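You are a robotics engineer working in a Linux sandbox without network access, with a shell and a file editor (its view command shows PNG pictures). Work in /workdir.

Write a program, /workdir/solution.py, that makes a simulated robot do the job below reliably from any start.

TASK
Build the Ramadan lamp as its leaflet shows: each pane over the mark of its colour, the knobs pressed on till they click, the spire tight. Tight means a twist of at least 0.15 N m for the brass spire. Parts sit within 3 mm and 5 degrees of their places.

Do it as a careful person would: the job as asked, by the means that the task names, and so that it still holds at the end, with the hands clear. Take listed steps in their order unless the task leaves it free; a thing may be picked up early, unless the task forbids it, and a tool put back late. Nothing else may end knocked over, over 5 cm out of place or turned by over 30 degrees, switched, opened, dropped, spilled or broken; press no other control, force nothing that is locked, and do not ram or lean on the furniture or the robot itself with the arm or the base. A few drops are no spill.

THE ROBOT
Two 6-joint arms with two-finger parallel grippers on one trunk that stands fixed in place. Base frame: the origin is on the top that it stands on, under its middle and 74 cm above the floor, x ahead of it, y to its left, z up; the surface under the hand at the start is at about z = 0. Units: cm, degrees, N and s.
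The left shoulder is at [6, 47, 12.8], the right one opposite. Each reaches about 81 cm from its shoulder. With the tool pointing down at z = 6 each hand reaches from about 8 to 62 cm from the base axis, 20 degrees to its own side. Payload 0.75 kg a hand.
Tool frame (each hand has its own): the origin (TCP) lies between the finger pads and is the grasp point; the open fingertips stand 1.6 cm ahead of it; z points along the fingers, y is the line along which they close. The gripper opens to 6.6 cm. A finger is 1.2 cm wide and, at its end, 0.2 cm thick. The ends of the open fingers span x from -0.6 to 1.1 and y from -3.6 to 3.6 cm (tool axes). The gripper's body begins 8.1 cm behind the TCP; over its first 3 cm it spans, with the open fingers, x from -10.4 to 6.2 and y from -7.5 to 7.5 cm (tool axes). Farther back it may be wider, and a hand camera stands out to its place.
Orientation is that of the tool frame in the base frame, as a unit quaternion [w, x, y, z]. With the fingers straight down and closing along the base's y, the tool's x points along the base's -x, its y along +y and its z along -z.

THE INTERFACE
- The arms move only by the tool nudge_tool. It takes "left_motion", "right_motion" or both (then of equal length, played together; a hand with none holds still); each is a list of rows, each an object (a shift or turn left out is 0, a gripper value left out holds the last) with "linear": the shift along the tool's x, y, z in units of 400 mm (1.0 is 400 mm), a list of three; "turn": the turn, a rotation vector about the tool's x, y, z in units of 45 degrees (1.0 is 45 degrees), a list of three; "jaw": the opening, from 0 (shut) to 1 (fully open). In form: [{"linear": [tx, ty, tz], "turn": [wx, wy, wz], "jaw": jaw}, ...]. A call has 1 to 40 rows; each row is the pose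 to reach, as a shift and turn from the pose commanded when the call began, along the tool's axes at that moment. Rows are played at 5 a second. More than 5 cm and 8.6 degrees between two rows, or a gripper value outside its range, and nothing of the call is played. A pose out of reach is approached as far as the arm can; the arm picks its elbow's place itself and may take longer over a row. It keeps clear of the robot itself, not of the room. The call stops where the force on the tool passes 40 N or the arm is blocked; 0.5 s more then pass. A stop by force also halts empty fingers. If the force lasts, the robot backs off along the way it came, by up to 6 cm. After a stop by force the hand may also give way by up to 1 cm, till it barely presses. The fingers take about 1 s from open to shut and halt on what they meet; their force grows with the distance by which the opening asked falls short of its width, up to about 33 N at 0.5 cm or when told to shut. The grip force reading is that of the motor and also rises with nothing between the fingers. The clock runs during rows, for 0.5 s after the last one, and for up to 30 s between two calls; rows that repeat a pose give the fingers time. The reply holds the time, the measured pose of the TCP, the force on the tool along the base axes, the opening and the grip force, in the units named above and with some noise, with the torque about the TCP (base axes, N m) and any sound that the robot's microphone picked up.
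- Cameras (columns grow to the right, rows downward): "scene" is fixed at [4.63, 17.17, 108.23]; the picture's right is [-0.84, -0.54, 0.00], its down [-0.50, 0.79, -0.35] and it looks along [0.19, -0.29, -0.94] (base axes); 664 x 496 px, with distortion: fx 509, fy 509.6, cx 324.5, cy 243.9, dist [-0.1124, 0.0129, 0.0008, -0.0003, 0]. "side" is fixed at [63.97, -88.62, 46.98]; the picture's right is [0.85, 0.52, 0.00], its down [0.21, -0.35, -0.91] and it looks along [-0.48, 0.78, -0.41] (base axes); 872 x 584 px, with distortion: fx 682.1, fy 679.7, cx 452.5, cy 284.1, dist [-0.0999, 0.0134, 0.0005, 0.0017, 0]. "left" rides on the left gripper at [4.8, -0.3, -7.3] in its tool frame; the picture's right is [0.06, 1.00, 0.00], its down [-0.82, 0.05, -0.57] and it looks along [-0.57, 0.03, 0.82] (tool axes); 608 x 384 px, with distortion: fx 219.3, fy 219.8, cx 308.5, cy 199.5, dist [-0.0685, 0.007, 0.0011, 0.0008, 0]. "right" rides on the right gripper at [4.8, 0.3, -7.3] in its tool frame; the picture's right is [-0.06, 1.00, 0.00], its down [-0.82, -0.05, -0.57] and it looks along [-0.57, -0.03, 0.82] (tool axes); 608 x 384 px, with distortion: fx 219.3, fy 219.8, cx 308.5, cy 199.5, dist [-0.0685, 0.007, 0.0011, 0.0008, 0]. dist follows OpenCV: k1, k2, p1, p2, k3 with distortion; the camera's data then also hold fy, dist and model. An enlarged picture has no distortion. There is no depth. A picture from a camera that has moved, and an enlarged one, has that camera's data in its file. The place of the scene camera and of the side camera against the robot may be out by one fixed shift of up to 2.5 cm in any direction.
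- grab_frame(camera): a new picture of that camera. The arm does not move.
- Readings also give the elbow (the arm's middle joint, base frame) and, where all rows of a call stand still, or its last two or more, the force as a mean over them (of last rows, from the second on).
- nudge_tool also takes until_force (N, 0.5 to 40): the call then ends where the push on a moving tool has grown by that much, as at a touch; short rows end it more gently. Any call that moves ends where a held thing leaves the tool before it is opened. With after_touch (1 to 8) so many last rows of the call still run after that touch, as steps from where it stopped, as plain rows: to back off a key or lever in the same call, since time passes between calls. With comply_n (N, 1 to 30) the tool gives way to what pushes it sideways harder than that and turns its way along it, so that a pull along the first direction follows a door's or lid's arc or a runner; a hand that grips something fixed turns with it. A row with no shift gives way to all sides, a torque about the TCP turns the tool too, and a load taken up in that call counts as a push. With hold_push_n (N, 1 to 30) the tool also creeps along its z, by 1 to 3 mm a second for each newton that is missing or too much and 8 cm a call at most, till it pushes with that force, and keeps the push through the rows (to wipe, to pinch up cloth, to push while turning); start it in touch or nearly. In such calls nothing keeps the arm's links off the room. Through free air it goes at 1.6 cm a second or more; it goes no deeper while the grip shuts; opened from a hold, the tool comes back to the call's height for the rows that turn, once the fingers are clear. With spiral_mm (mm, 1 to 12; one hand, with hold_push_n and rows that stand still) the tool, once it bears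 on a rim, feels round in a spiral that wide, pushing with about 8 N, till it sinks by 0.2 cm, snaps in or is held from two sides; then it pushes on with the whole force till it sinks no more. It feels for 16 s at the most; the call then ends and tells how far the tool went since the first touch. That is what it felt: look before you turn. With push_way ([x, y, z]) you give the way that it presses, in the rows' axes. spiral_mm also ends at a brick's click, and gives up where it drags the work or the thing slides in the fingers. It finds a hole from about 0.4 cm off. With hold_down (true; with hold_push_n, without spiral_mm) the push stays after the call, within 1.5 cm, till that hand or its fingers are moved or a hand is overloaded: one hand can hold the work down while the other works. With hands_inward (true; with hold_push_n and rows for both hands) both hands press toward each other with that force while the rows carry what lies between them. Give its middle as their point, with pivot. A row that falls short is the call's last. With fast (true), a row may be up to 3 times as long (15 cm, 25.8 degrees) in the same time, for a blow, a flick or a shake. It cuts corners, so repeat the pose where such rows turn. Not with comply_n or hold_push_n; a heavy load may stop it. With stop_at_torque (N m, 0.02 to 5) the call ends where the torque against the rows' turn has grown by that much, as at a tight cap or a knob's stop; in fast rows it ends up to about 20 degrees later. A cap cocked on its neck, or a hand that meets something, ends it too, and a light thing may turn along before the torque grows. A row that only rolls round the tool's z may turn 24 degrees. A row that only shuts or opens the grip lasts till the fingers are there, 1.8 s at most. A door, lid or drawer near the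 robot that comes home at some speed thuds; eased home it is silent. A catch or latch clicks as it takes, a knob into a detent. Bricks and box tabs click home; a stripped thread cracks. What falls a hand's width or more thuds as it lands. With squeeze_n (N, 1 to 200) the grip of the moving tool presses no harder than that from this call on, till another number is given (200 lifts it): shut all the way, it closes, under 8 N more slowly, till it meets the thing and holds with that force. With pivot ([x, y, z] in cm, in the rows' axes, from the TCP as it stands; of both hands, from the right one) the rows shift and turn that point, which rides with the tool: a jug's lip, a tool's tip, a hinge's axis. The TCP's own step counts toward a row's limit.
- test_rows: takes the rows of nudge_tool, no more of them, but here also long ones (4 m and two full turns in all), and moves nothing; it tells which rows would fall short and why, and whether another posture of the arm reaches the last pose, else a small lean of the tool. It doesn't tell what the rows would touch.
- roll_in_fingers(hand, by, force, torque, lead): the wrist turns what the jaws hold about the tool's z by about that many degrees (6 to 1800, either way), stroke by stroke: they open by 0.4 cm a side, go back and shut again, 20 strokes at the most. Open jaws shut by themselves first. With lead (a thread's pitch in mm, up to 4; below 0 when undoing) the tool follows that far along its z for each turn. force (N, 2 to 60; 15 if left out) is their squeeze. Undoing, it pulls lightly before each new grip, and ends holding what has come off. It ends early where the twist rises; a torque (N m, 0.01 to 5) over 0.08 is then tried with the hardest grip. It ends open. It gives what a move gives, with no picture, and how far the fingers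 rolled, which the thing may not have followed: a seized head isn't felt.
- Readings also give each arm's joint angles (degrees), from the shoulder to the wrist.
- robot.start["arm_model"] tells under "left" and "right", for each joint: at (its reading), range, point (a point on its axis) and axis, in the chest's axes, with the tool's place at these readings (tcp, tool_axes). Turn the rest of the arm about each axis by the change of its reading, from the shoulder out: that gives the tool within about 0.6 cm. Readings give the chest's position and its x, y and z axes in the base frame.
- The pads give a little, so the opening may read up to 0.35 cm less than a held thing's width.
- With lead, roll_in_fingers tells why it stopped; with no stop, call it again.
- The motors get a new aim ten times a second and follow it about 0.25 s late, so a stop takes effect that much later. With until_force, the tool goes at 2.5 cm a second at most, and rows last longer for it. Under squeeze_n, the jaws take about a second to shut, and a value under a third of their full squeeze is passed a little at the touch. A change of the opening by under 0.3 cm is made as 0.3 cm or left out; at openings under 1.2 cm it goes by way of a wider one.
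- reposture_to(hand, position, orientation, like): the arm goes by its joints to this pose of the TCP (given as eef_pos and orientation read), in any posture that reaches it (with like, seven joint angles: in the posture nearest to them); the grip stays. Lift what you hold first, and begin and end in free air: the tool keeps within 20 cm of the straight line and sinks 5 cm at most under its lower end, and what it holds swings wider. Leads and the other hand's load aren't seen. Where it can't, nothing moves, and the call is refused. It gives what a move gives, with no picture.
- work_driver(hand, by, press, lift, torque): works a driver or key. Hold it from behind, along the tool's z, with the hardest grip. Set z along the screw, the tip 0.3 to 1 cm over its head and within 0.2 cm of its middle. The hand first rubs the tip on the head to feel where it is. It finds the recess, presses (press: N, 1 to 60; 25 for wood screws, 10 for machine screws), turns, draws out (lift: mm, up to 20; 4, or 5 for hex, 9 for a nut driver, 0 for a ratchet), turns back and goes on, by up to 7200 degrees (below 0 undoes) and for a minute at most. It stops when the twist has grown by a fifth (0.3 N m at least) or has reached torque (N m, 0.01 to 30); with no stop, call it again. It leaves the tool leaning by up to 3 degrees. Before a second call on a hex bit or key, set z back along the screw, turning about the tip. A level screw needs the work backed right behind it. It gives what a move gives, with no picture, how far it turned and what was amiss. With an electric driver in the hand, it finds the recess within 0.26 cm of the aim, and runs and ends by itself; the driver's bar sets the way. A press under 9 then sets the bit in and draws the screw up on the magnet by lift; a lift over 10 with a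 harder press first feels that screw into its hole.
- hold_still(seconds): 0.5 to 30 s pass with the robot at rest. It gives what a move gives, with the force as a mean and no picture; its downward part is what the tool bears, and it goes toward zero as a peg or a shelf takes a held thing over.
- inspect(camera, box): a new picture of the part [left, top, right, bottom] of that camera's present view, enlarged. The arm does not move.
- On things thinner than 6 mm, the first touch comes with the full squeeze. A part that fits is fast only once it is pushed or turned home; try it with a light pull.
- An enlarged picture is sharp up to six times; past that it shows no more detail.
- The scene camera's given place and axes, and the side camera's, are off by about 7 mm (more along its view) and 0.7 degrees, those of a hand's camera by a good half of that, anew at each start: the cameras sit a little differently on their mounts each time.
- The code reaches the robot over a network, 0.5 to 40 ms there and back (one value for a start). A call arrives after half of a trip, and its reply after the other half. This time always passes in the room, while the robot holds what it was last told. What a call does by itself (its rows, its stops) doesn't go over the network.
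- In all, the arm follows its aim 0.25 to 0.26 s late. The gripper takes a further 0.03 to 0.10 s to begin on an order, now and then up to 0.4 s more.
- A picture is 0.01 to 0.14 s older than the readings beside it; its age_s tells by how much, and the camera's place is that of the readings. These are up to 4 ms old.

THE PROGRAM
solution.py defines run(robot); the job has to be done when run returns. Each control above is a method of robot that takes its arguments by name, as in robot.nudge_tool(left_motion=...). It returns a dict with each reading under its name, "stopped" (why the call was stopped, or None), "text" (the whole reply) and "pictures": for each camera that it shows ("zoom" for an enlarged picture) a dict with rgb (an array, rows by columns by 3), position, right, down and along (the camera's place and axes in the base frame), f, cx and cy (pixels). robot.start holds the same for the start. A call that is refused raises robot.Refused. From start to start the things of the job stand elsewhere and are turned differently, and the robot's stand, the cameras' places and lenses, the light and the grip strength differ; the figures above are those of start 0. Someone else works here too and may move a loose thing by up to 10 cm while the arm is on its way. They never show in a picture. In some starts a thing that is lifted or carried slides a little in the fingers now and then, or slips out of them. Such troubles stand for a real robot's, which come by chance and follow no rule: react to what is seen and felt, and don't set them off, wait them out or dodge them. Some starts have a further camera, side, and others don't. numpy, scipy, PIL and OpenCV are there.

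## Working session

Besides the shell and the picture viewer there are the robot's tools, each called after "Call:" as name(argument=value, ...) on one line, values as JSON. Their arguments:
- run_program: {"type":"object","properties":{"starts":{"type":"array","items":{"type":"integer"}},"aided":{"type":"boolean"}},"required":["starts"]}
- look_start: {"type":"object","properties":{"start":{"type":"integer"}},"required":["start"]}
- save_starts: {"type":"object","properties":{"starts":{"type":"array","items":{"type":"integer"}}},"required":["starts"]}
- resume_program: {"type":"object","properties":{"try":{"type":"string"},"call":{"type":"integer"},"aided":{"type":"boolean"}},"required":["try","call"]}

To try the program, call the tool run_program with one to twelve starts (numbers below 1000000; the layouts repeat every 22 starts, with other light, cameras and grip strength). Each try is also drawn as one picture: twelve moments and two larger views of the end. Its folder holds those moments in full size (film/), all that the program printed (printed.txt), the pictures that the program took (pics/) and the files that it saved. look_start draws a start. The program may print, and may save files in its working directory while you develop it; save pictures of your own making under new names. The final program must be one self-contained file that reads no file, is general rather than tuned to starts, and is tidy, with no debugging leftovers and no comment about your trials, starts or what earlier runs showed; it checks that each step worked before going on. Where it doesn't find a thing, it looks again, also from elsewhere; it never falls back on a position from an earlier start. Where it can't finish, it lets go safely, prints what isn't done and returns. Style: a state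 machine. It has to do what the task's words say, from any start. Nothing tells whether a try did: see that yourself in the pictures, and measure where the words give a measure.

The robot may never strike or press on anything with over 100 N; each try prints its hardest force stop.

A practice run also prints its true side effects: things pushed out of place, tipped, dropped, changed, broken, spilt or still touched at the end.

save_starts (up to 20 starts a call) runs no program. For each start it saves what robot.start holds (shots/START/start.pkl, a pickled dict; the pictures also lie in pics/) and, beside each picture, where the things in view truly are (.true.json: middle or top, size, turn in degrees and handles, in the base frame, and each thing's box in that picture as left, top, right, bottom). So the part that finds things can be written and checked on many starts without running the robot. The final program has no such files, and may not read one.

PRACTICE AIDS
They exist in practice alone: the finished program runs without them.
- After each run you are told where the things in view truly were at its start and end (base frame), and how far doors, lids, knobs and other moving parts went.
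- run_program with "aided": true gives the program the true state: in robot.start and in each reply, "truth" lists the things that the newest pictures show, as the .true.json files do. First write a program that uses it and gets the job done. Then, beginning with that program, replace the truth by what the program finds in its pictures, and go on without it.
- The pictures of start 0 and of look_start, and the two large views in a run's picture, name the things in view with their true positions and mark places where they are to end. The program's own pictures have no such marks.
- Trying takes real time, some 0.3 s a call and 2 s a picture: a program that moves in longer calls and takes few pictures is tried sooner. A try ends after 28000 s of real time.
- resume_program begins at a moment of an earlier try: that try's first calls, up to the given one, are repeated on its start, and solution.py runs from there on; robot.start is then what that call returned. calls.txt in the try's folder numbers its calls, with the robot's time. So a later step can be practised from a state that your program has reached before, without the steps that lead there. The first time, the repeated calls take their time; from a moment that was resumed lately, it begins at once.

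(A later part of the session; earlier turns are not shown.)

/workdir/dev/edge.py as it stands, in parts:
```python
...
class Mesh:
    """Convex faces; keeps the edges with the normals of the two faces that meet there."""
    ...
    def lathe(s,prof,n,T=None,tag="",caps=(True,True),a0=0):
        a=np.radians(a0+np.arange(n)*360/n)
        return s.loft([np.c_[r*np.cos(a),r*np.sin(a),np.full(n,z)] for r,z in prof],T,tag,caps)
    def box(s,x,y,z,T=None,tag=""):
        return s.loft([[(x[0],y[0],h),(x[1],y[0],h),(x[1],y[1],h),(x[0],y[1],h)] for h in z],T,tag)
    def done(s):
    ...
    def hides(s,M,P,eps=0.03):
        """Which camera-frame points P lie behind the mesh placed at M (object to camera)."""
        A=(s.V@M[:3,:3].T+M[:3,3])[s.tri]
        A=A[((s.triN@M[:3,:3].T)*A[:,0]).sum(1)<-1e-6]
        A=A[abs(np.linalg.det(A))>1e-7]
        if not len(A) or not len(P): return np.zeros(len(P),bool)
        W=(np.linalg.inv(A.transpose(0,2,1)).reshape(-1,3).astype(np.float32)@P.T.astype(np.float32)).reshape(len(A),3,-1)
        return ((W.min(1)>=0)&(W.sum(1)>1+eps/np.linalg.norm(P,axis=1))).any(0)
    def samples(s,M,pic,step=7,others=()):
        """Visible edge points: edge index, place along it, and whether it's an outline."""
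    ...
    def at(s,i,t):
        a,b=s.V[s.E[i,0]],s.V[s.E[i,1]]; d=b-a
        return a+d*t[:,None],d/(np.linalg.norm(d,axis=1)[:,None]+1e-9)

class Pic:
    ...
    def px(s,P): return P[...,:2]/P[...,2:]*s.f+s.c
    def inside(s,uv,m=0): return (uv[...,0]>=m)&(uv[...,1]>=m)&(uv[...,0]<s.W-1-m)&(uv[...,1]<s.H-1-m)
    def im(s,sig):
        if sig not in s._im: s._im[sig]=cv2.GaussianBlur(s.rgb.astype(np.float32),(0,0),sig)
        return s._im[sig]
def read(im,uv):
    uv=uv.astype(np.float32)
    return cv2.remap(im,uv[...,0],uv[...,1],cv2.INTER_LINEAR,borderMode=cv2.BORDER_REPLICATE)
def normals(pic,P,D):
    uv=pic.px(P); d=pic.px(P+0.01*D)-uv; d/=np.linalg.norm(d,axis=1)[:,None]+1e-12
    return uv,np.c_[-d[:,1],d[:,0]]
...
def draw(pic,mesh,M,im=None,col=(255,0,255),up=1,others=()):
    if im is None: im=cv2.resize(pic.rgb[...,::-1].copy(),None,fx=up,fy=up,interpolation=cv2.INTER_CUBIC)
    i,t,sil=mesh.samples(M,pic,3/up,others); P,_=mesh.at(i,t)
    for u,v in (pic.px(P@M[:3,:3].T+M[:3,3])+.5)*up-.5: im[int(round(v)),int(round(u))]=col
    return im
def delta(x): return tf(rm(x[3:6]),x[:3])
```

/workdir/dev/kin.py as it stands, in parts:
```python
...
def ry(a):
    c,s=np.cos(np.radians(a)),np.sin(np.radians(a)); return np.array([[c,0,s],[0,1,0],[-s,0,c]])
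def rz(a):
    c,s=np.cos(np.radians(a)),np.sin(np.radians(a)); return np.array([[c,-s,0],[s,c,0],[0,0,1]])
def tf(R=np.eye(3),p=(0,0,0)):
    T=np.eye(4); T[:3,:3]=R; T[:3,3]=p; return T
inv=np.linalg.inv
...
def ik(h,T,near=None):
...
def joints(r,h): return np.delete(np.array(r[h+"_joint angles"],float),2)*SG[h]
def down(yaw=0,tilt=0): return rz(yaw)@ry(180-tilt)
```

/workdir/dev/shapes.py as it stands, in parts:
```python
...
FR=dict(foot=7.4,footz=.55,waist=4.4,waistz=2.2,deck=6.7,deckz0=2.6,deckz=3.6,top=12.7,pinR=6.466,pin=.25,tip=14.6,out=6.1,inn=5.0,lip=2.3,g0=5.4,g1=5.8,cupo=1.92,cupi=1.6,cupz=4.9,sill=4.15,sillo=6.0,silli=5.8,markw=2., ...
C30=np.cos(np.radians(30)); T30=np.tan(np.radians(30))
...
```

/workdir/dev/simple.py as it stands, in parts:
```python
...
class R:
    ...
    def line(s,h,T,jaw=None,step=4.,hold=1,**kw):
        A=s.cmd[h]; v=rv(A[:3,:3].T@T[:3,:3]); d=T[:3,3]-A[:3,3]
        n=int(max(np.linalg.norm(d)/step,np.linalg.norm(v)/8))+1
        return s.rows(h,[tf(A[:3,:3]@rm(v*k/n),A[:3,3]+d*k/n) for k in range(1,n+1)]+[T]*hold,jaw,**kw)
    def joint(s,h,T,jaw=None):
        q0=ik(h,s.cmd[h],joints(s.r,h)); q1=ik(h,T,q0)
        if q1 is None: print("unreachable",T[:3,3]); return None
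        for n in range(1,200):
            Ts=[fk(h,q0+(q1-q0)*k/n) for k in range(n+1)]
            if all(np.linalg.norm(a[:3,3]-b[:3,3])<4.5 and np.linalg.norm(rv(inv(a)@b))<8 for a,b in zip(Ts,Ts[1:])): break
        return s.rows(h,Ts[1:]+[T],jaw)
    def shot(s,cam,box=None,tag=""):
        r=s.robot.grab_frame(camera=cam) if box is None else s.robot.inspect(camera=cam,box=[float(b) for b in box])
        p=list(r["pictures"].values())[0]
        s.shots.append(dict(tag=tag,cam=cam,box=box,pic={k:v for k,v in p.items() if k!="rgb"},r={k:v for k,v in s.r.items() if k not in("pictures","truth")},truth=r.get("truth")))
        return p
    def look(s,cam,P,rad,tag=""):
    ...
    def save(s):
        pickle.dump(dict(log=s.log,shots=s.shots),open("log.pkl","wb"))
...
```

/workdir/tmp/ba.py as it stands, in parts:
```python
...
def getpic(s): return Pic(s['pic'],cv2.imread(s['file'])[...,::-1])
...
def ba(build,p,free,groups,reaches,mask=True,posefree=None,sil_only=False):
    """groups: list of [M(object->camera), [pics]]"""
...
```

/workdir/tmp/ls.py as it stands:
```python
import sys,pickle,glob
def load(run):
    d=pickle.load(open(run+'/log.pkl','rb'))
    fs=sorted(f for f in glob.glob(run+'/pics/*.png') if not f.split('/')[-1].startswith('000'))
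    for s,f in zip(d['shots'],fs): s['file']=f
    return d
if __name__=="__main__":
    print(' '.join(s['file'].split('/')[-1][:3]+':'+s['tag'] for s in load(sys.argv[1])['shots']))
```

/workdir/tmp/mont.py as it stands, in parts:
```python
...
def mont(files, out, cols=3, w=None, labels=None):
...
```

View /workdir/tmp/a.png

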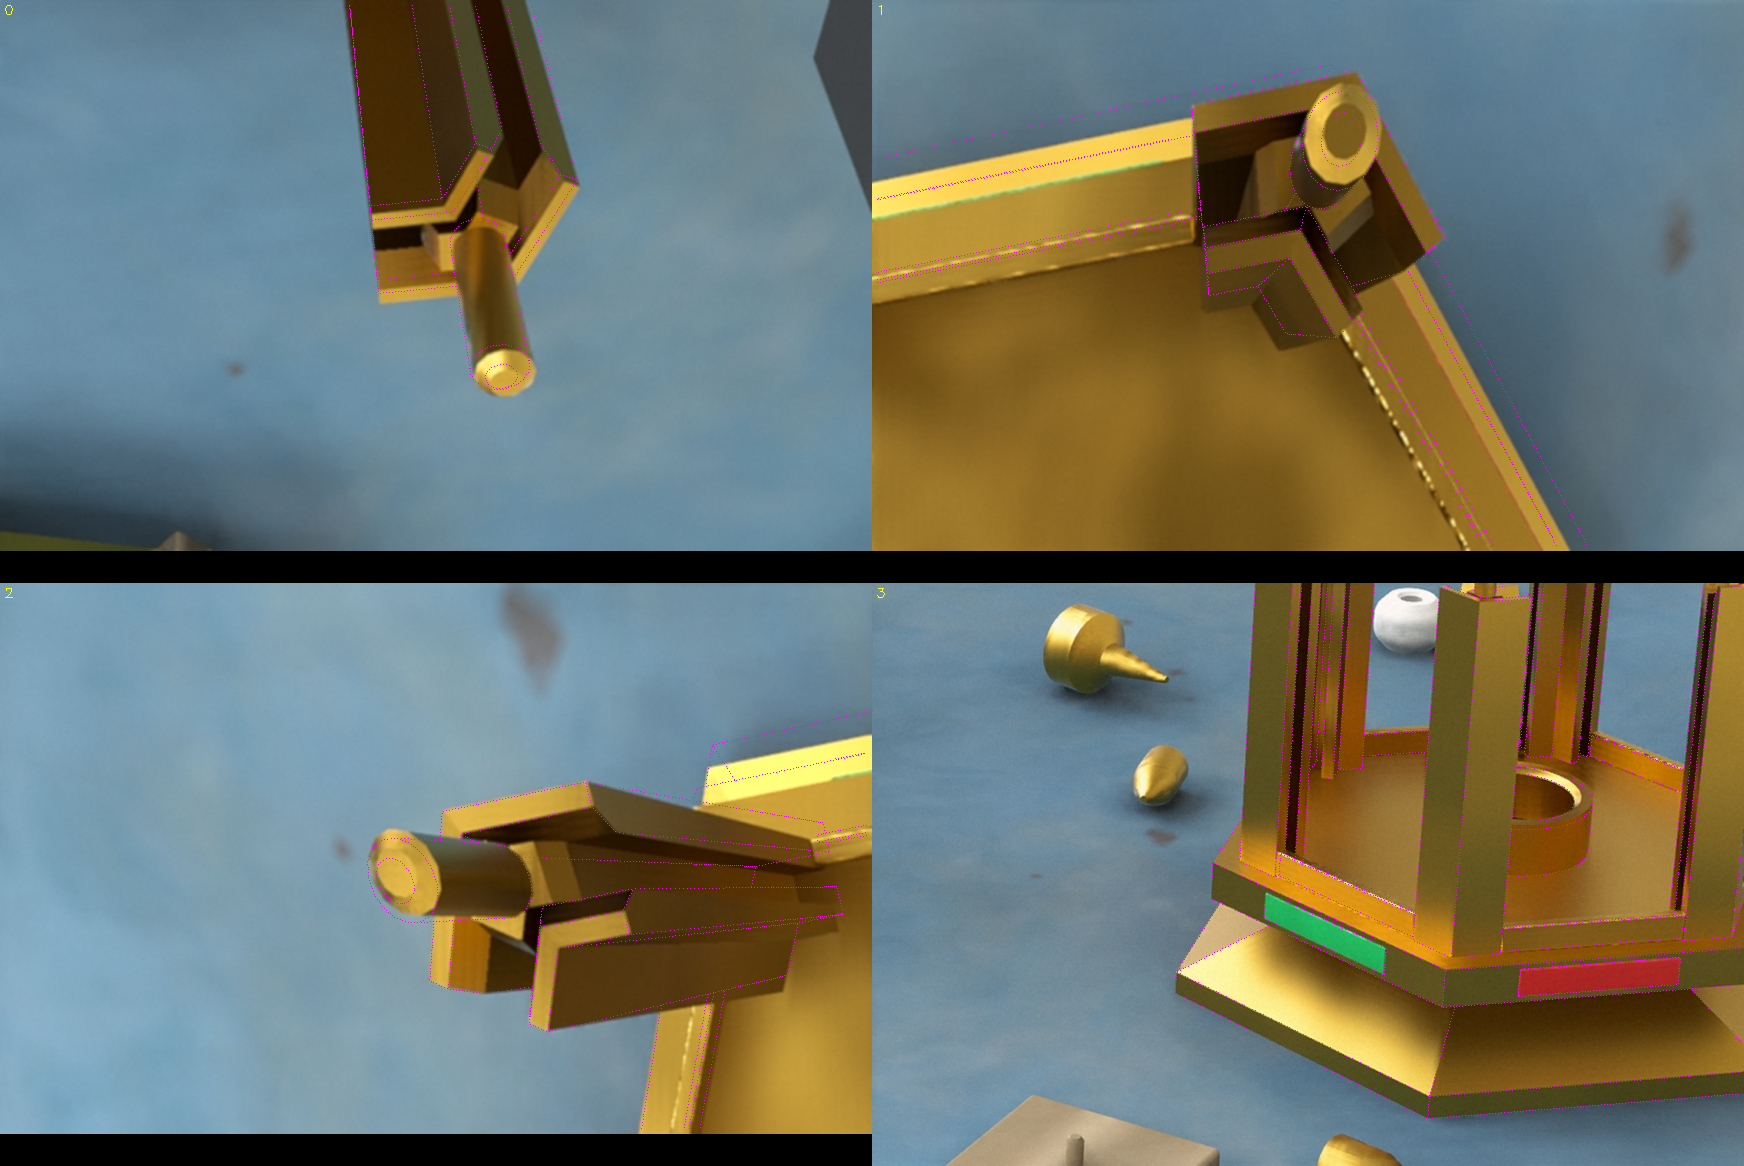

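Call:
run_program(starts=[0], aided=true)

```text
start 0: the program ran to its end; ended at 114 s after 88 calls; force stops 0; side effects: none; picture: runs/006_start0/film.png
truly, at the start (base frame, cm): six-sided frame middle [29.8, 0.2, 7.3], turned -79.0 degrees; battery candle middle [42.9, 3.2, 4.3], turned 54.0 degrees; red pane middle [37.0, 36.1, 5.7], turned -6.0 degrees; green pane middle [35.6, 23.6, 5.7], turned -6.0 degrees; red pane middle [36.6, 32.0, 5.7], turned -6.0 degrees; green pane middle [35.2, 19.4, 5.7], turned -6.0 degrees; red pane middle [36.1, 27.8, 5.7], turned -6.0 degrees; green pane middle [34.7, 15.3, 5.7], turned -6.0 degrees; six-sided collar middle [42.2, -23.7, 1.7], turned -95.0 degrees; brass dome middle [38.5, -50.7, 5.9], turned 92.0 degrees; large blue bead middle [23.2, 35.8, 1.1], turned -105.0 degrees; small white bead middle [18.8, 19.7, 0.8], turned 31.0 degrees; corner knob middle [11.9, -35.8, 0.6], turned 147.0 degrees; corner knob middle [17.6, 4.9, 0.6], turned -168.0 degrees; corner knob middle [10.7, -19.2, 0.6], turned -5.0 degrees; corner knob middle [32.1, -12.6, 0.6], turned -102.0 degrees
truly, at the end (base frame, cm): six-sided frame middle [29.8, 0.2, 7.3], turned -79.0 degrees; battery candle middle [42.9, 3.2, 4.3], turned 54.0 degrees; red pane middle [37.0, 36.1, 5.7], turned -6.0 degrees; green pane middle [35.6, 23.6, 5.7], turned -6.0 degrees; red pane middle [36.6, 32.0, 5.7], turned -6.0 degrees; green pane middle [35.2, 19.4, 5.7], turned -6.0 degrees; red pane middle [36.1, 27.8, 5.7], turned -6.0 degrees; green pane middle [34.7, 15.3, 5.7], turned -6.0 degrees; six-sided collar middle [42.2, -23.7, 1.7], turned -95.0 degrees; brass dome middle [38.5, -50.7, 5.9], turned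 92.0 degrees; large blue bead middle [23.2, 35.8, 1.1], turned -105.0 degrees; small white bead middle [18.8, 19.7, 0.8], turned 31.0 degrees; corner knob middle [11.9, -35.8, 0.6], turned 147.0 degrees; corner knob middle [17.6, 4.9, 0.6], turned -168.0 degrees; corner knob middle [10.7, -19.2, 0.6], turned -5.0 degrees; corner knob middle [32.1, -12.6, 0.6], turned -102.0 degrees
```

```bash
cd /workdir; rm tmp/?.png; python3 - <<'E'
import sys; sys.path.insert(0,'tmp')
from ls import load; from mont import mont
S=[s for s in load('runs/006_start0')['shots'] if 'full' not in s['tag']]
l=[s['file'][-12:-9]+s['tag'] for s in S]
mont([s['file'] for s in S[:12]],'tmp/a.png',4,456,l[:12]); mont([s['file'] for s in S[12:]],'tmp/b.png',4,456,l[12:])
E
```

```text
(no output)
```

View /workdir/tmp/a.png

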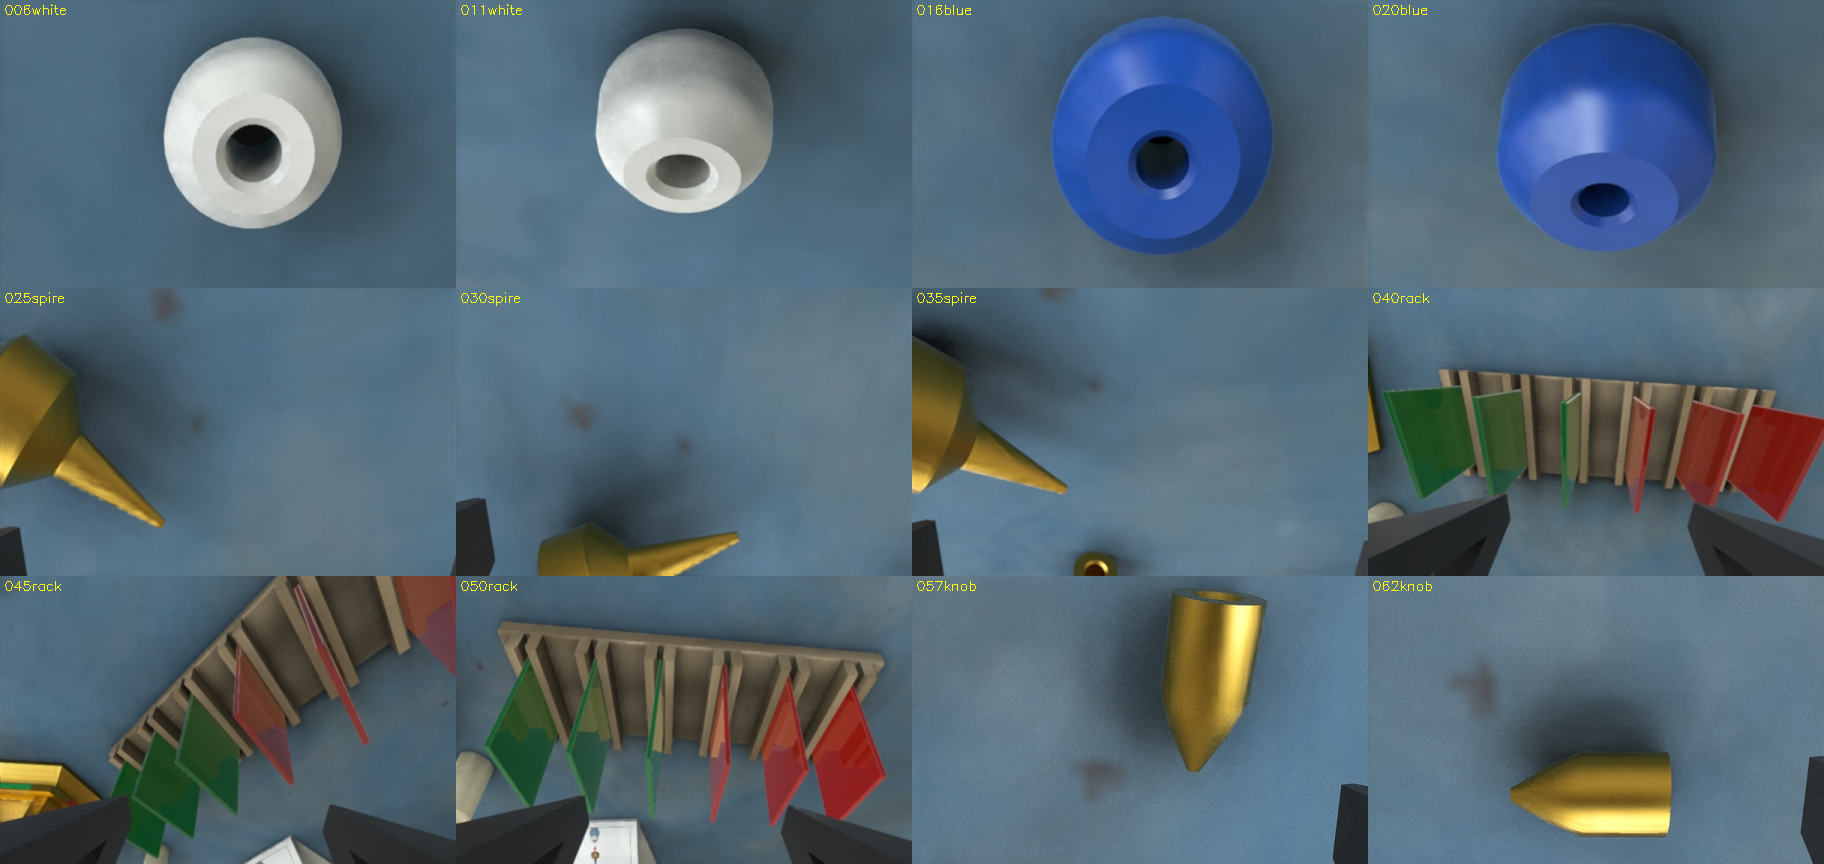

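View /workdir/tmp/b.png

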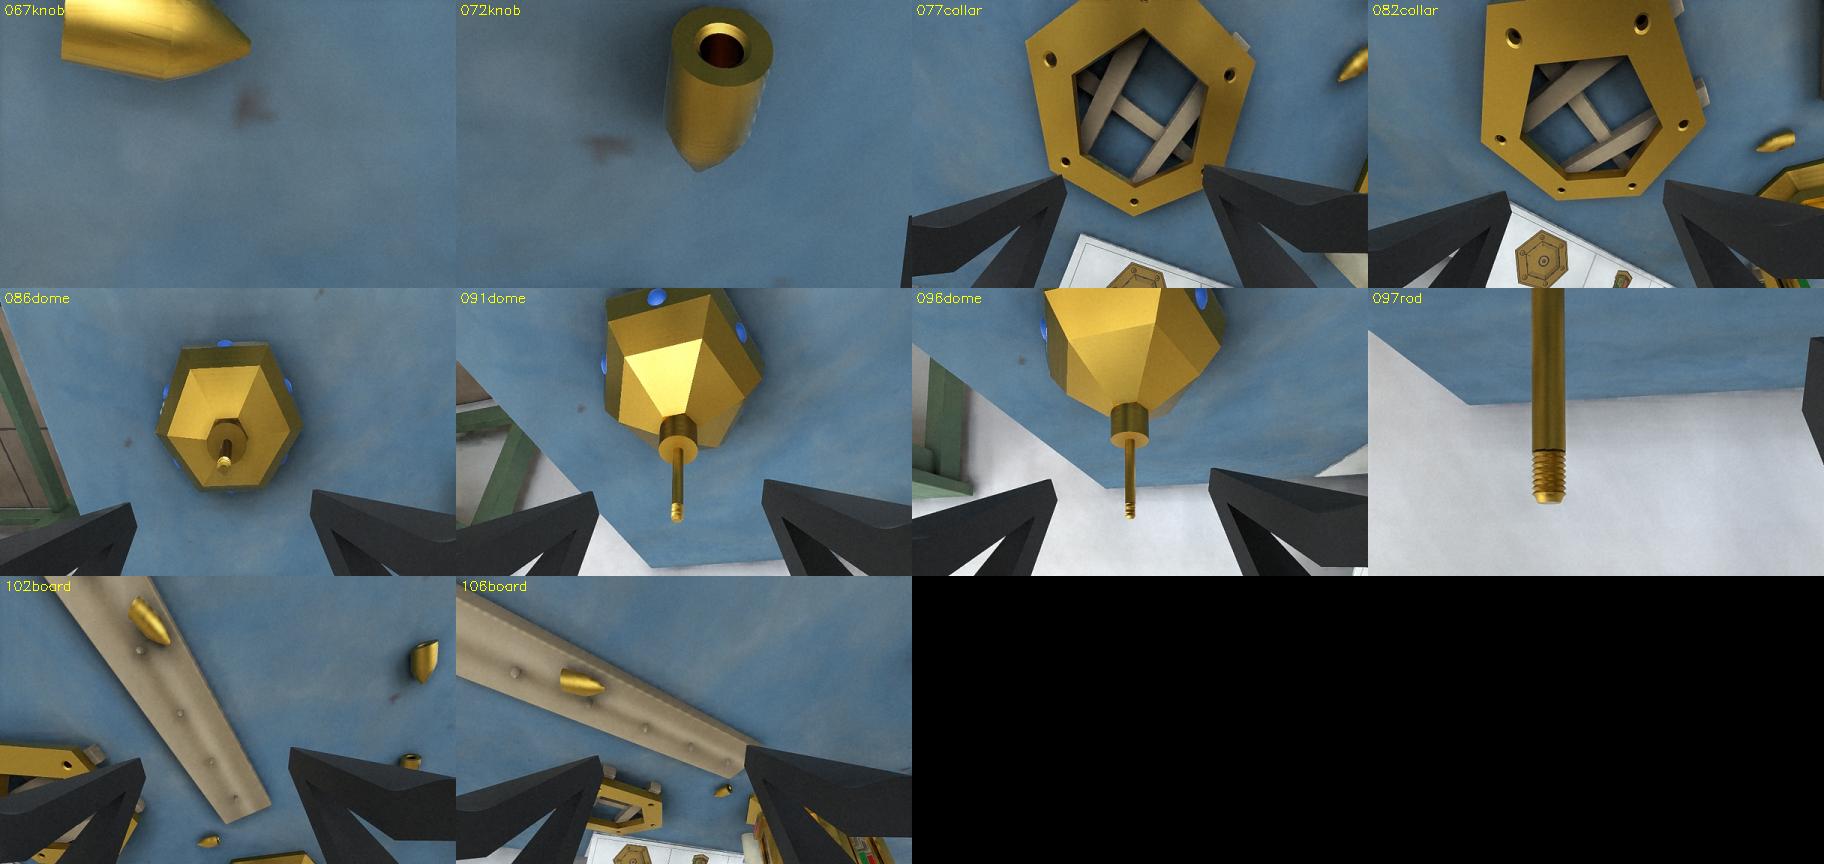

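```bash
cd /workdir
cat >> dev/shapes.py <<'E'
FR.update(footz=.6,waist=4.465,inn=5.1,cupo=2.0,cupi=1.55,cupz=4.86,sill=4.2,sillo=6.05,markz0=2.75,markz1=3.47,fz=.42,pc=.115)
CO=dict(out=6.9,inn=4.1,inn2=4.2,h=1.,ch=.15,R=6.466,hole=.4,hole2=.28)
def collar(p=CO):
    g=type("o",(),p); m=Mesh()
    m.lathe([(g.inn/C30,0),(g.out/C30,0),(g.out/C30,g.h),(g.inn2/C30,g.h),(g.inn/C30,g.h-g.ch),(g.inn/C30,0)],6,tag="collar",caps=(False,False))
    for k in range(6): m.lathe([(g.hole,g.h+.002),(g.hole2,g.h+.004)],16,tf(rz(60*k))@tf(p=(g.R,0,0)),"hole",(False,False))
    return m.done()
DO=dict(a0=3.9,z0=.8,a1=4.8,z1=2.2,a2=3.7,z2=4.1,a3=1.0,z3=5.6,neck=1.1,z4=7.2,rod=.3,tip=11.7,pc=.08)
def dome(p=DO):
    g=type("o",(),p); m=Mesh()
    m.lathe([(g.a0/C30,0),(g.a0/C30,g.z0)],6,tag="plug")
    m.lathe([(g.a1/C30,g.z0),(g.a1/C30,g.z1),(g.a2/C30,g.z2),(g.a3/C30,g.z3)],6,tag="dome")
    m.lathe([(g.neck,g.z3),(g.neck,g.z4)],24,tag="neck",caps=(False,True))
    m.lathe([(g.rod,g.z4),(g.rod,g.tip-g.pc),(g.rod-g.pc,g.tip)],16,tag="rod",caps=(False,True))
    return m.done()
def turned(keys,n=32,hole=None):
    def build(p):
        v=lambda k:p[k] if isinstance(k,str) else k
        return Mesh().lathe([(v(r),v(z)) for r,z in keys],n,caps=(False,False) if hole else (True,True)).done()
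    return build
KN=dict(r=.65,z1=1.4,r2=.1,h=2.4,hc=.36,hr=.26,hz=.1)
knob=turned([("hr","hz"),("hc",0),("r",0),("r","z1"),("r2","h"),(.001,"h")],hole=1)
BL=dict(r0=1.0,r=1.5,z0=.6,z1=1.6,h=2.2,hc=.43,hr=.33,hz=2.1); WH=dict(r0=.7,r=1.1,z0=.45,z1=1.15,h=1.6,hc=.43,hr=.33,hz=1.5)
bead=turned([("r0",0),("r","z0"),("r","z1"),("r0","h"),("hc","h"),("hr","hz")],hole=1)
SP=dict(r=1.25,z1=1.0,r2=.4,z2=1.7,r3=.08,h=4.2,hc=.42,hr=.3,hz=.1)
spire=turned([("hr","hz"),("hc",0),("r",0),("r","z1"),("r2","z2"),("r3","h"),(.001,"h")],hole=1)
CA=dict(r0=1.4,z0=.1,r=1.5,z1=6.8,r2=1.2,z2=7.,f0=.15,f1=.4,z3=7.6,f2=.08,h=8.6)
candle=turned([("r0",0),("r","z0"),("r","z1"),("r2","z2"),("f0","z2"),("f1","z3"),("f2","h")])
RA=dict(x=3.6,y=12.,h=1.2,s=.22,w=.7,rx=3.4,rz=2.6,pitch=4.2)
def rack(p=RA):
    g=type("o",(),p); m=Mesh().box((-g.x,g.x),(-g.y,g.y),(0,g.h))
    for k in range(6):
        y=(k-2.5)*g.pitch
        m.box((-g.rx,g.rx),(y-g.w,y-g.s),(g.h,g.rz)); m.box((-g.rx,g.rx),(y+g.s,y+g.w),(g.h,g.rz))
    return m.done()
E
cat >> dev/edge.py <<'E'
def yellow(im): return np.clip((im[...,0]-im[...,2])/(im.sum(2)+30)/.3,0,1)
def apply(M,P): return P@M[:3,:3].T+M[:3,3]
def outline(m,M,pic,step=6):
    i,t,sil=m.samples(M,pic,step); i,t=i[sil],t[sil]; P,D=m.at(i,t)
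    Pc=apply(M,P); uv,n=normals(pic,Pc,D@M[:3,:3].T)
    o=pic.px(Pc+.01*(m.N[m.EF[i,0]]+m.N[m.EF[i,1]])@M[:3,:3].T)-uv
    n*=np.sign((o*n).sum(1))[:,None]
    far=np.c_[(uv+2*n-pic.c)/pic.f,np.ones(len(n))]*500
    ok=~m.hides(M,far)
    return P[ok],n[ok]
def anneal(m,M,pic,colour,sig,mask=None,rounds=(16,16,8,8,4,4,2,2),N=400):
    rs=np.random.RandomState(1); c=colour(pic.im(1)).astype(np.float32); sig=np.array(sig,float)
    for r in rounds:
        P,n=outline(m,M,pic,8); b=cv2.GaussianBlur(c,(0,0),r)
        X=rs.randn(N,6)*sig*r/rounds[0]*rs.rand(N,1); X[0]=0
        R=Rot.from_rotvec(np.radians(X[:,3:])).as_matrix(); mid=m.V.mean(0)
        Q=apply(M,np.einsum('kij,nj->kni',R,P-mid)+mid+X[:,None,:3]); uv=pic.px(Q)
        d=read(b,uv-n*r)-read(b,uv+n*r); d*=pic.inside(uv)
        if mask is not None: d*=read(mask,uv)<.5
        k=d.sum(1).argmax(); M=M@tf(p=mid)@delta(X[k])@tf(p=-mid)
    return M
E
cat > tmp/o3.py <<'E'
from ba import *
S={s['file'][-12:-9]:s for s in load('runs/006_start0')['shots']}
S4={s['file'][-12:-9]:s for s in load('runs/004_start0')['shots']}
white=lambda im:np.clip((im[...,0]-im[...,2]*.8)/(im.sum(2)+30)/.05,0,1)
blue=lambda im:np.clip(((im[...,2]-im[...,1])/(im.sum(2)+30)-.09)/.1,0,1)
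wood=lambda im:np.clip((im[...,0]-im[...,2])/(im.sum(2)+30)/.05,0,1)
ims=[]
def do(name,build,p,X,keys,colour,fixed,sig,reach,posefree=None):
    m=build(p); G=[]
    for k in keys:
        ps=[getpic(S4[j[1:]] if j[0]=='s' else S[j]) for j in k.split('+')]; pic=ps[0]
        M=anneal(m,inv(pic.C)@X,pic,colour,sig,None,rounds=(40,40,40,20,20,10,10,5,5,3,3)); G.append([M,ps])
    p=ba(build,p,[],G,np.array([1,.7,.5])*reach,posefree=posefree)
    p=ba(build,p,[k for k in p if k not in fixed],G,np.array([1,1,1,1,.7,.7,.7,.5,.5,.3,.3,.2,.2,.15,.15])*reach,posefree=posefree)
    print(name,{k:round(float(v),3) for k,v in p.items()}); m=build(p)
    for M,ps in G: ims.append(draw(ps[0],m,M))
if __name__=="__main__":
    do('collar',collar,CO,tf(rz(-95),[42.2,-23.7,1.2]),['077','082','s017'],yellow,['R'],[1,1,.7,3,3,3],.4)
    do('dome',dome,DO,tf(rz(92),[38.5,-50.7,0]),['086','091','096+097'],yellow,['tip','a1'],[1,1,.7,3,3,3],.6)
    do('knob',knob,KN,tf(rz(-5)@ry(90),[10.7,-19.2,.65])@tf(p=(0,0,-1.2)),['057','062','072'],yellow,['r'],[.7,.7,.7,5,5,0],.15)
    do('blue',bead,BL,tf(p=[23.2,35.8,0]),['016','020'],blue,['r'],[.7,.7,.4,2,2,0],.2)
    do('white',bead,WH,tf(p=[18.8,19.7,0]),['006','011'],white,['r'],[.7,.7,.4,2,2,0],.2)
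    do('candle',candle,CA,tf(p=[42.9,3.2,0]),['s011'],white,['r'],[1.5,1.5,1,0,0,0],.3,[0,1,2])
    do('rack',rack,RA,tf(rz(-6),[35.87,25.7,0]),['040','050'],wood,['pitch'],[1,1,.5,2,2,2],.5)
    mont(ims,'tmp/a.png',4,500)
E
rm tmp/?.png; python3 tmp/o3.py
```

```text
rms 1.1358789011671047
rms 0.13915498393846965
collar {'out': 6.912, 'inn': 4.402, 'inn2': 4.402, 'h': 1.003, 'ch': -0.002, 'R': 6.466, 'hole': 0.392, 'hole2': 0.399}
rms 1.8295873461883176
rms 0.38636308588013935
dome {'a0': 3.594, 'z0': 3.121, 'a1': 4.8, 'z1': 3.117, 'a2': 3.735, 'z2': 4.6, 'a3': 1.167, 'z3': 6.584, 'neck': 1.219, 'z4': 6.757, 'rod': 0.309, 'tip': 11.7, 'pc': 0.079}
rms 1.304319946984263
rms 0.5510431578769552
knob {'r': 0.65, 'z1': 1.407, 'r2': 0.09, 'h': 2.328, 'hc': 0.36, 'hr': 0.26, 'hz': 0.1}
rms 1.340305029572991
rms 0.6101402537880949
blue {'r0': 0.994, 'r': 1.5, 'z0': 0.589, 'z1': 1.576, 'h': 2.218, 'hc': 0.327, 'hr': 0.35, 'hz': 2.106}
rms 1.8143312312174322
rms 0.49853772489226295
white {'r0': 0.727, 'r': 1.1, 'z0': 0.468, 'z1': 1.117, 'h': 1.63, 'hc': 0.231, 'hr': 0.338, 'hz': 1.531}
rms 1.1096218113573206
rms 0.41143832324604707
candle {'r0': 1.32, 'z0': 0.088, 'r': 1.5, 'z1': 6.75, 'r2': 1.298, 'z2': 6.944, 'f0': 0.2, 'f1': 0.402, 'z3': 7.523, 'f2': 0.067, 'h': 8.605}
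rms 1.4031967115344128
rms 0.583613952476825
rack {'x': 3.633, 'y': 12.102, 'h': 0.932, 's': 0.087, 'w': 0.627, 'rx': 3.643, 'rz': 2.663, 'pitch': 4.2}
```

View /workdir/tmp/a.png

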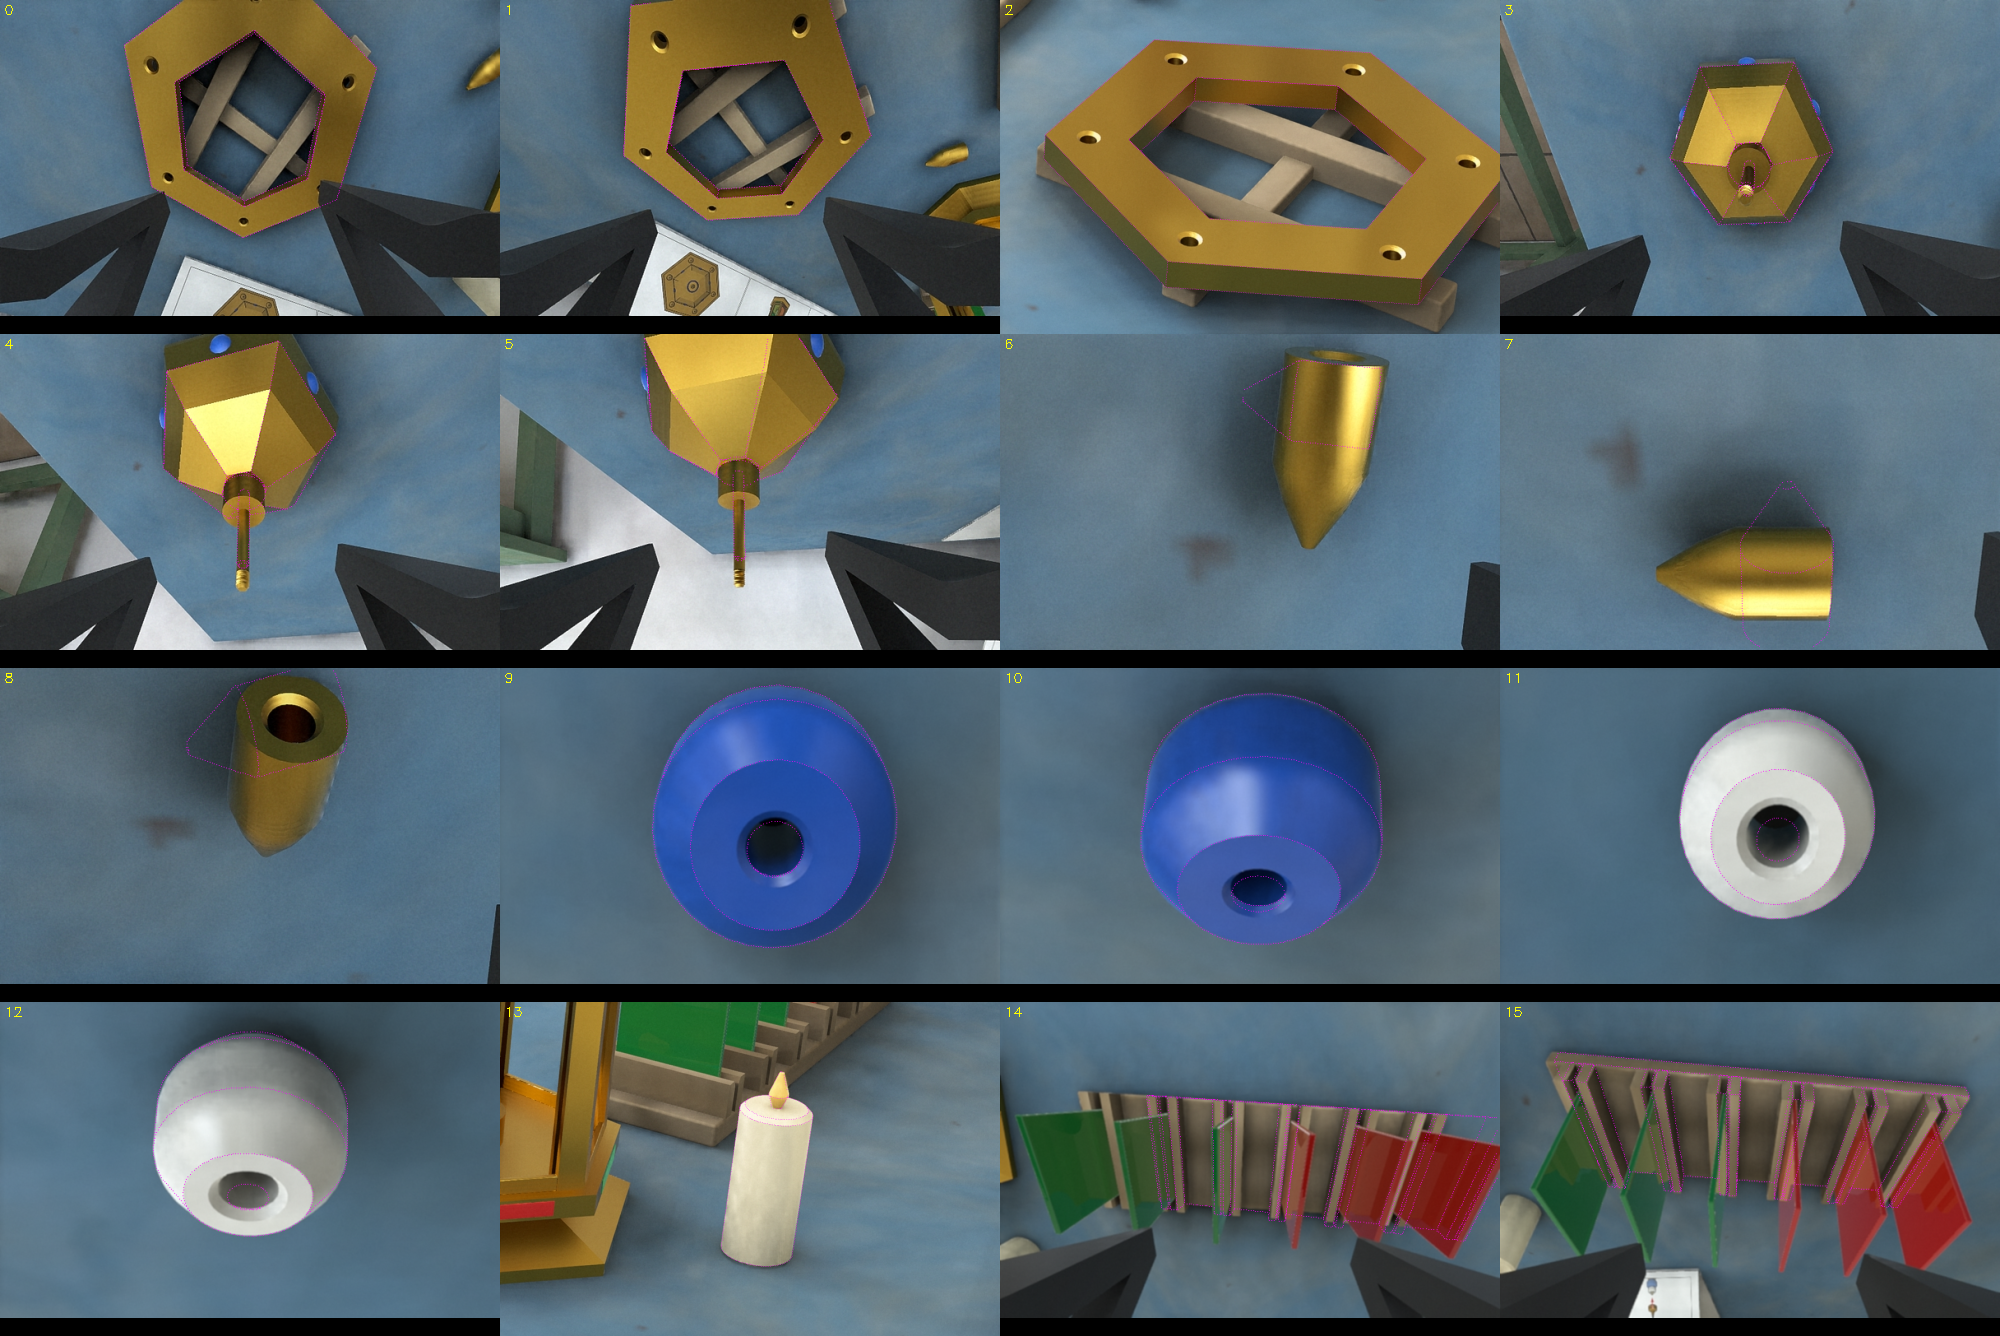

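```bash
cd /workdir
cat > solution.py <<'E'
import sys,os; sys.path.insert(0,"/workdir/dev")
from simple import *
def run(robot):
    s=R(robot)
    def visit(h,P,rad,views,tag,up=17):
        P=np.array(P,float)
        for d,yaw,tilt in views:
            Rm=down(yaw,tilt); p=P-Rm@[1.2,0,d]
            s.joint(h,tf(s.cmd[h][:3,:3],[*s.cmd[h][:2,3],max(up,s.cmd[h][2,3])]))
            s.joint(h,tf(Rm,[p[0],p[1],max(up,p[2])])); s.line(h,tf(Rm,p),hold=3)
            s.look(h,P,rad,tag)
    visit("left",[15.2,10.2,1.2],3.2,[(5,-70,0),(5,-130,0),(5,-70,35)],"spire",14)
    s.joint("left",tf(down(-30),[25,35,28]))
    visit("right",[38.5,-50.7,4],6,[(7,-10,62)],"dome")
    s.line("right",tf(down(0,30),[28,-50,22]))
    for yaw,jaw in ((31,1),(121,1),(31,0),(121,0)):
        s.joint("right",tf(down(yaw),[42,-42,24]),jaw); s.line("right",s.cmd["right"],jaw,hold=6)
        s.look("side",[42,-42,33],14,"hand")
        if jaw==1 or yaw==121: s.look("side",[42,-42,26],5,"fingers")
    s.joint("right",tf(down(20,30),[30,-35,20]),1)
    for jaw in (1,.7,.45,.2,0):
        s.line("right",s.cmd["right"],jaw,hold=6); s.shot("right",[0,0,608,384],"jaw"); s.shot("right",[204,110,414,243],"jawz")
    s.line("right",s.cmd["right"],1,hold=4)
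    F=np.array([29.8,.2,0]); rs=np.random.RandomState(0)
    for h,y0 in (("right",60),("left",-60)):
        n=0
        while n<22:
            Rm=rz(y0+rs.uniform(-70,70))@ry(180-rs.uniform(0,55))@rz(rs.uniform(-120,120))
            p=F+[0,0,9]-Rm@[-2,0,rs.uniform(9,15)]; T=tf(Rm,p)
            q=ik(h,T,joints(s.r,h))
            low=min((T@[x,y,z,1])[2] for x,z in((-10.4,-8),(6.2,-8),(0,1.6)) for y in((-7.5,7.5) if z<0 else (-3.6,3.6)))
            if q is None or q[2]<25 or low<17 or abs(q[4])<25 or abs(q[3])>100: continue
            s.joint(h,T); s.line(h,T,hold=2); s.look(h,F+[0,0,8],11,"cal"); n+=1
        s.joint(h,tf(down(0,20),[25,-40 if h=="right" else 40,28]))
    s.save()
E
```

```text
(no output)
```

Call:
run_program(starts=[0], aided=true)

```text
start 0: the program ran to its end; ended at 268 s after 189 calls; force stops 1, the hardest at 58 N; side effects: none; picture: runs/007_start0/film.png
truly, at the start (base frame, cm): six-sided frame middle [29.8, 0.2, 7.3], turned -79.0 degrees; battery candle middle [42.9, 3.2, 4.3], turned 54.0 degrees; red pane middle [37.0, 36.1, 5.7], turned -6.0 degrees; green pane middle [35.6, 23.6, 5.7], turned -6.0 degrees; red pane middle [36.6, 32.0, 5.7], turned -6.0 degrees; green pane middle [35.2, 19.4, 5.7], turned -6.0 degrees; red pane middle [36.1, 27.8, 5.7], turned -6.0 degrees; green pane middle [34.7, 15.3, 5.7], turned -6.0 degrees; six-sided collar middle [42.2, -23.7, 1.7], turned -95.0 degrees; brass dome middle [38.5, -50.7, 5.9], turned 92.0 degrees; large blue bead middle [23.2, 35.8, 1.1], turned -105.0 degrees; small white bead middle [18.8, 19.7, 0.8], turned 31.0 degrees; corner knob middle [11.9, -35.8, 0.6], turned 147.0 degrees; corner knob middle [17.6, 4.9, 0.6], turned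 -168.0 degrees; corner knob middle [10.7, -19.2, 0.6], turned -5.0 degrees; corner knob middle [32.1, -12.6, 0.6], turned -102.0 degrees
truly, at the end (base frame, cm): six-sided frame middle [30.0, 0.8, 7.3], turned -77.0 degrees; battery candle middle [42.9, 3.2, 4.3], turned 54.0 degrees; red pane middle [37.0, 36.1, 5.7], turned -6.0 degrees; green pane middle [35.6, 23.6, 5.7], turned -6.0 degrees; red pane middle [36.6, 32.0, 5.7], turned -6.0 degrees; green pane middle [35.2, 19.4, 5.7], turned -6.0 degrees; red pane middle [36.1, 27.8, 5.7], turned -6.0 degrees; green pane middle [34.7, 15.3, 5.7], turned -6.0 degrees; six-sided collar middle [42.2, -23.7, 1.7], turned -95.0 degrees; brass dome middle [38.5, -50.7, 5.9], turned 92.0 degrees; large blue bead middle [23.2, 35.8, 1.1], turned -105.0 degrees; small white bead middle [18.8, 19.7, 0.8], turned 31.0 degrees; corner knob middle [11.9, -35.8, 0.6], turned 147.0 degrees; corner knob middle [17.6, 4.9, 0.6], turned -168.0 degrees; corner knob middle [10.7, -19.2, 0.6], turned -5.0 degrees; corner knob middle [32.1, -12.6, 0.6], turned -102.0 degrees
```

```bash
cd /workdir; rm tmp/?.png; python3 - <<'E'
import sys; sys.path.insert(0,'tmp')
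from ls import load; from mont import mont
S=[s for s in load('runs/007_start0')['shots'] if 'full' not in s['tag']]
l=[s['file'][-12:-9]+s['tag'] for s in S]; print(l[:22])
k=[4,5,6,7,8,10]
mont([S[i]['file'] for i in k],'tmp/a.png',3,660,[l[i] for i in k]); k=[0,1,2,3,11,13,15,17]; mont([S[i]['file'] for i in k],'tmp/b.png',4,456,[l[i] for i in k])
E
```

```text
['005spire', '010spire', '015spire', '023dome', '029hand', '030fingers', '034hand', '035fingers', '039hand', '043hand', '044fingers', '048jaw', '049jawz', '051jaw', '052jawz', '055jaw', '056jawz', '058jaw', '059jawz', '061jaw', '062jawz', '068cal']
```

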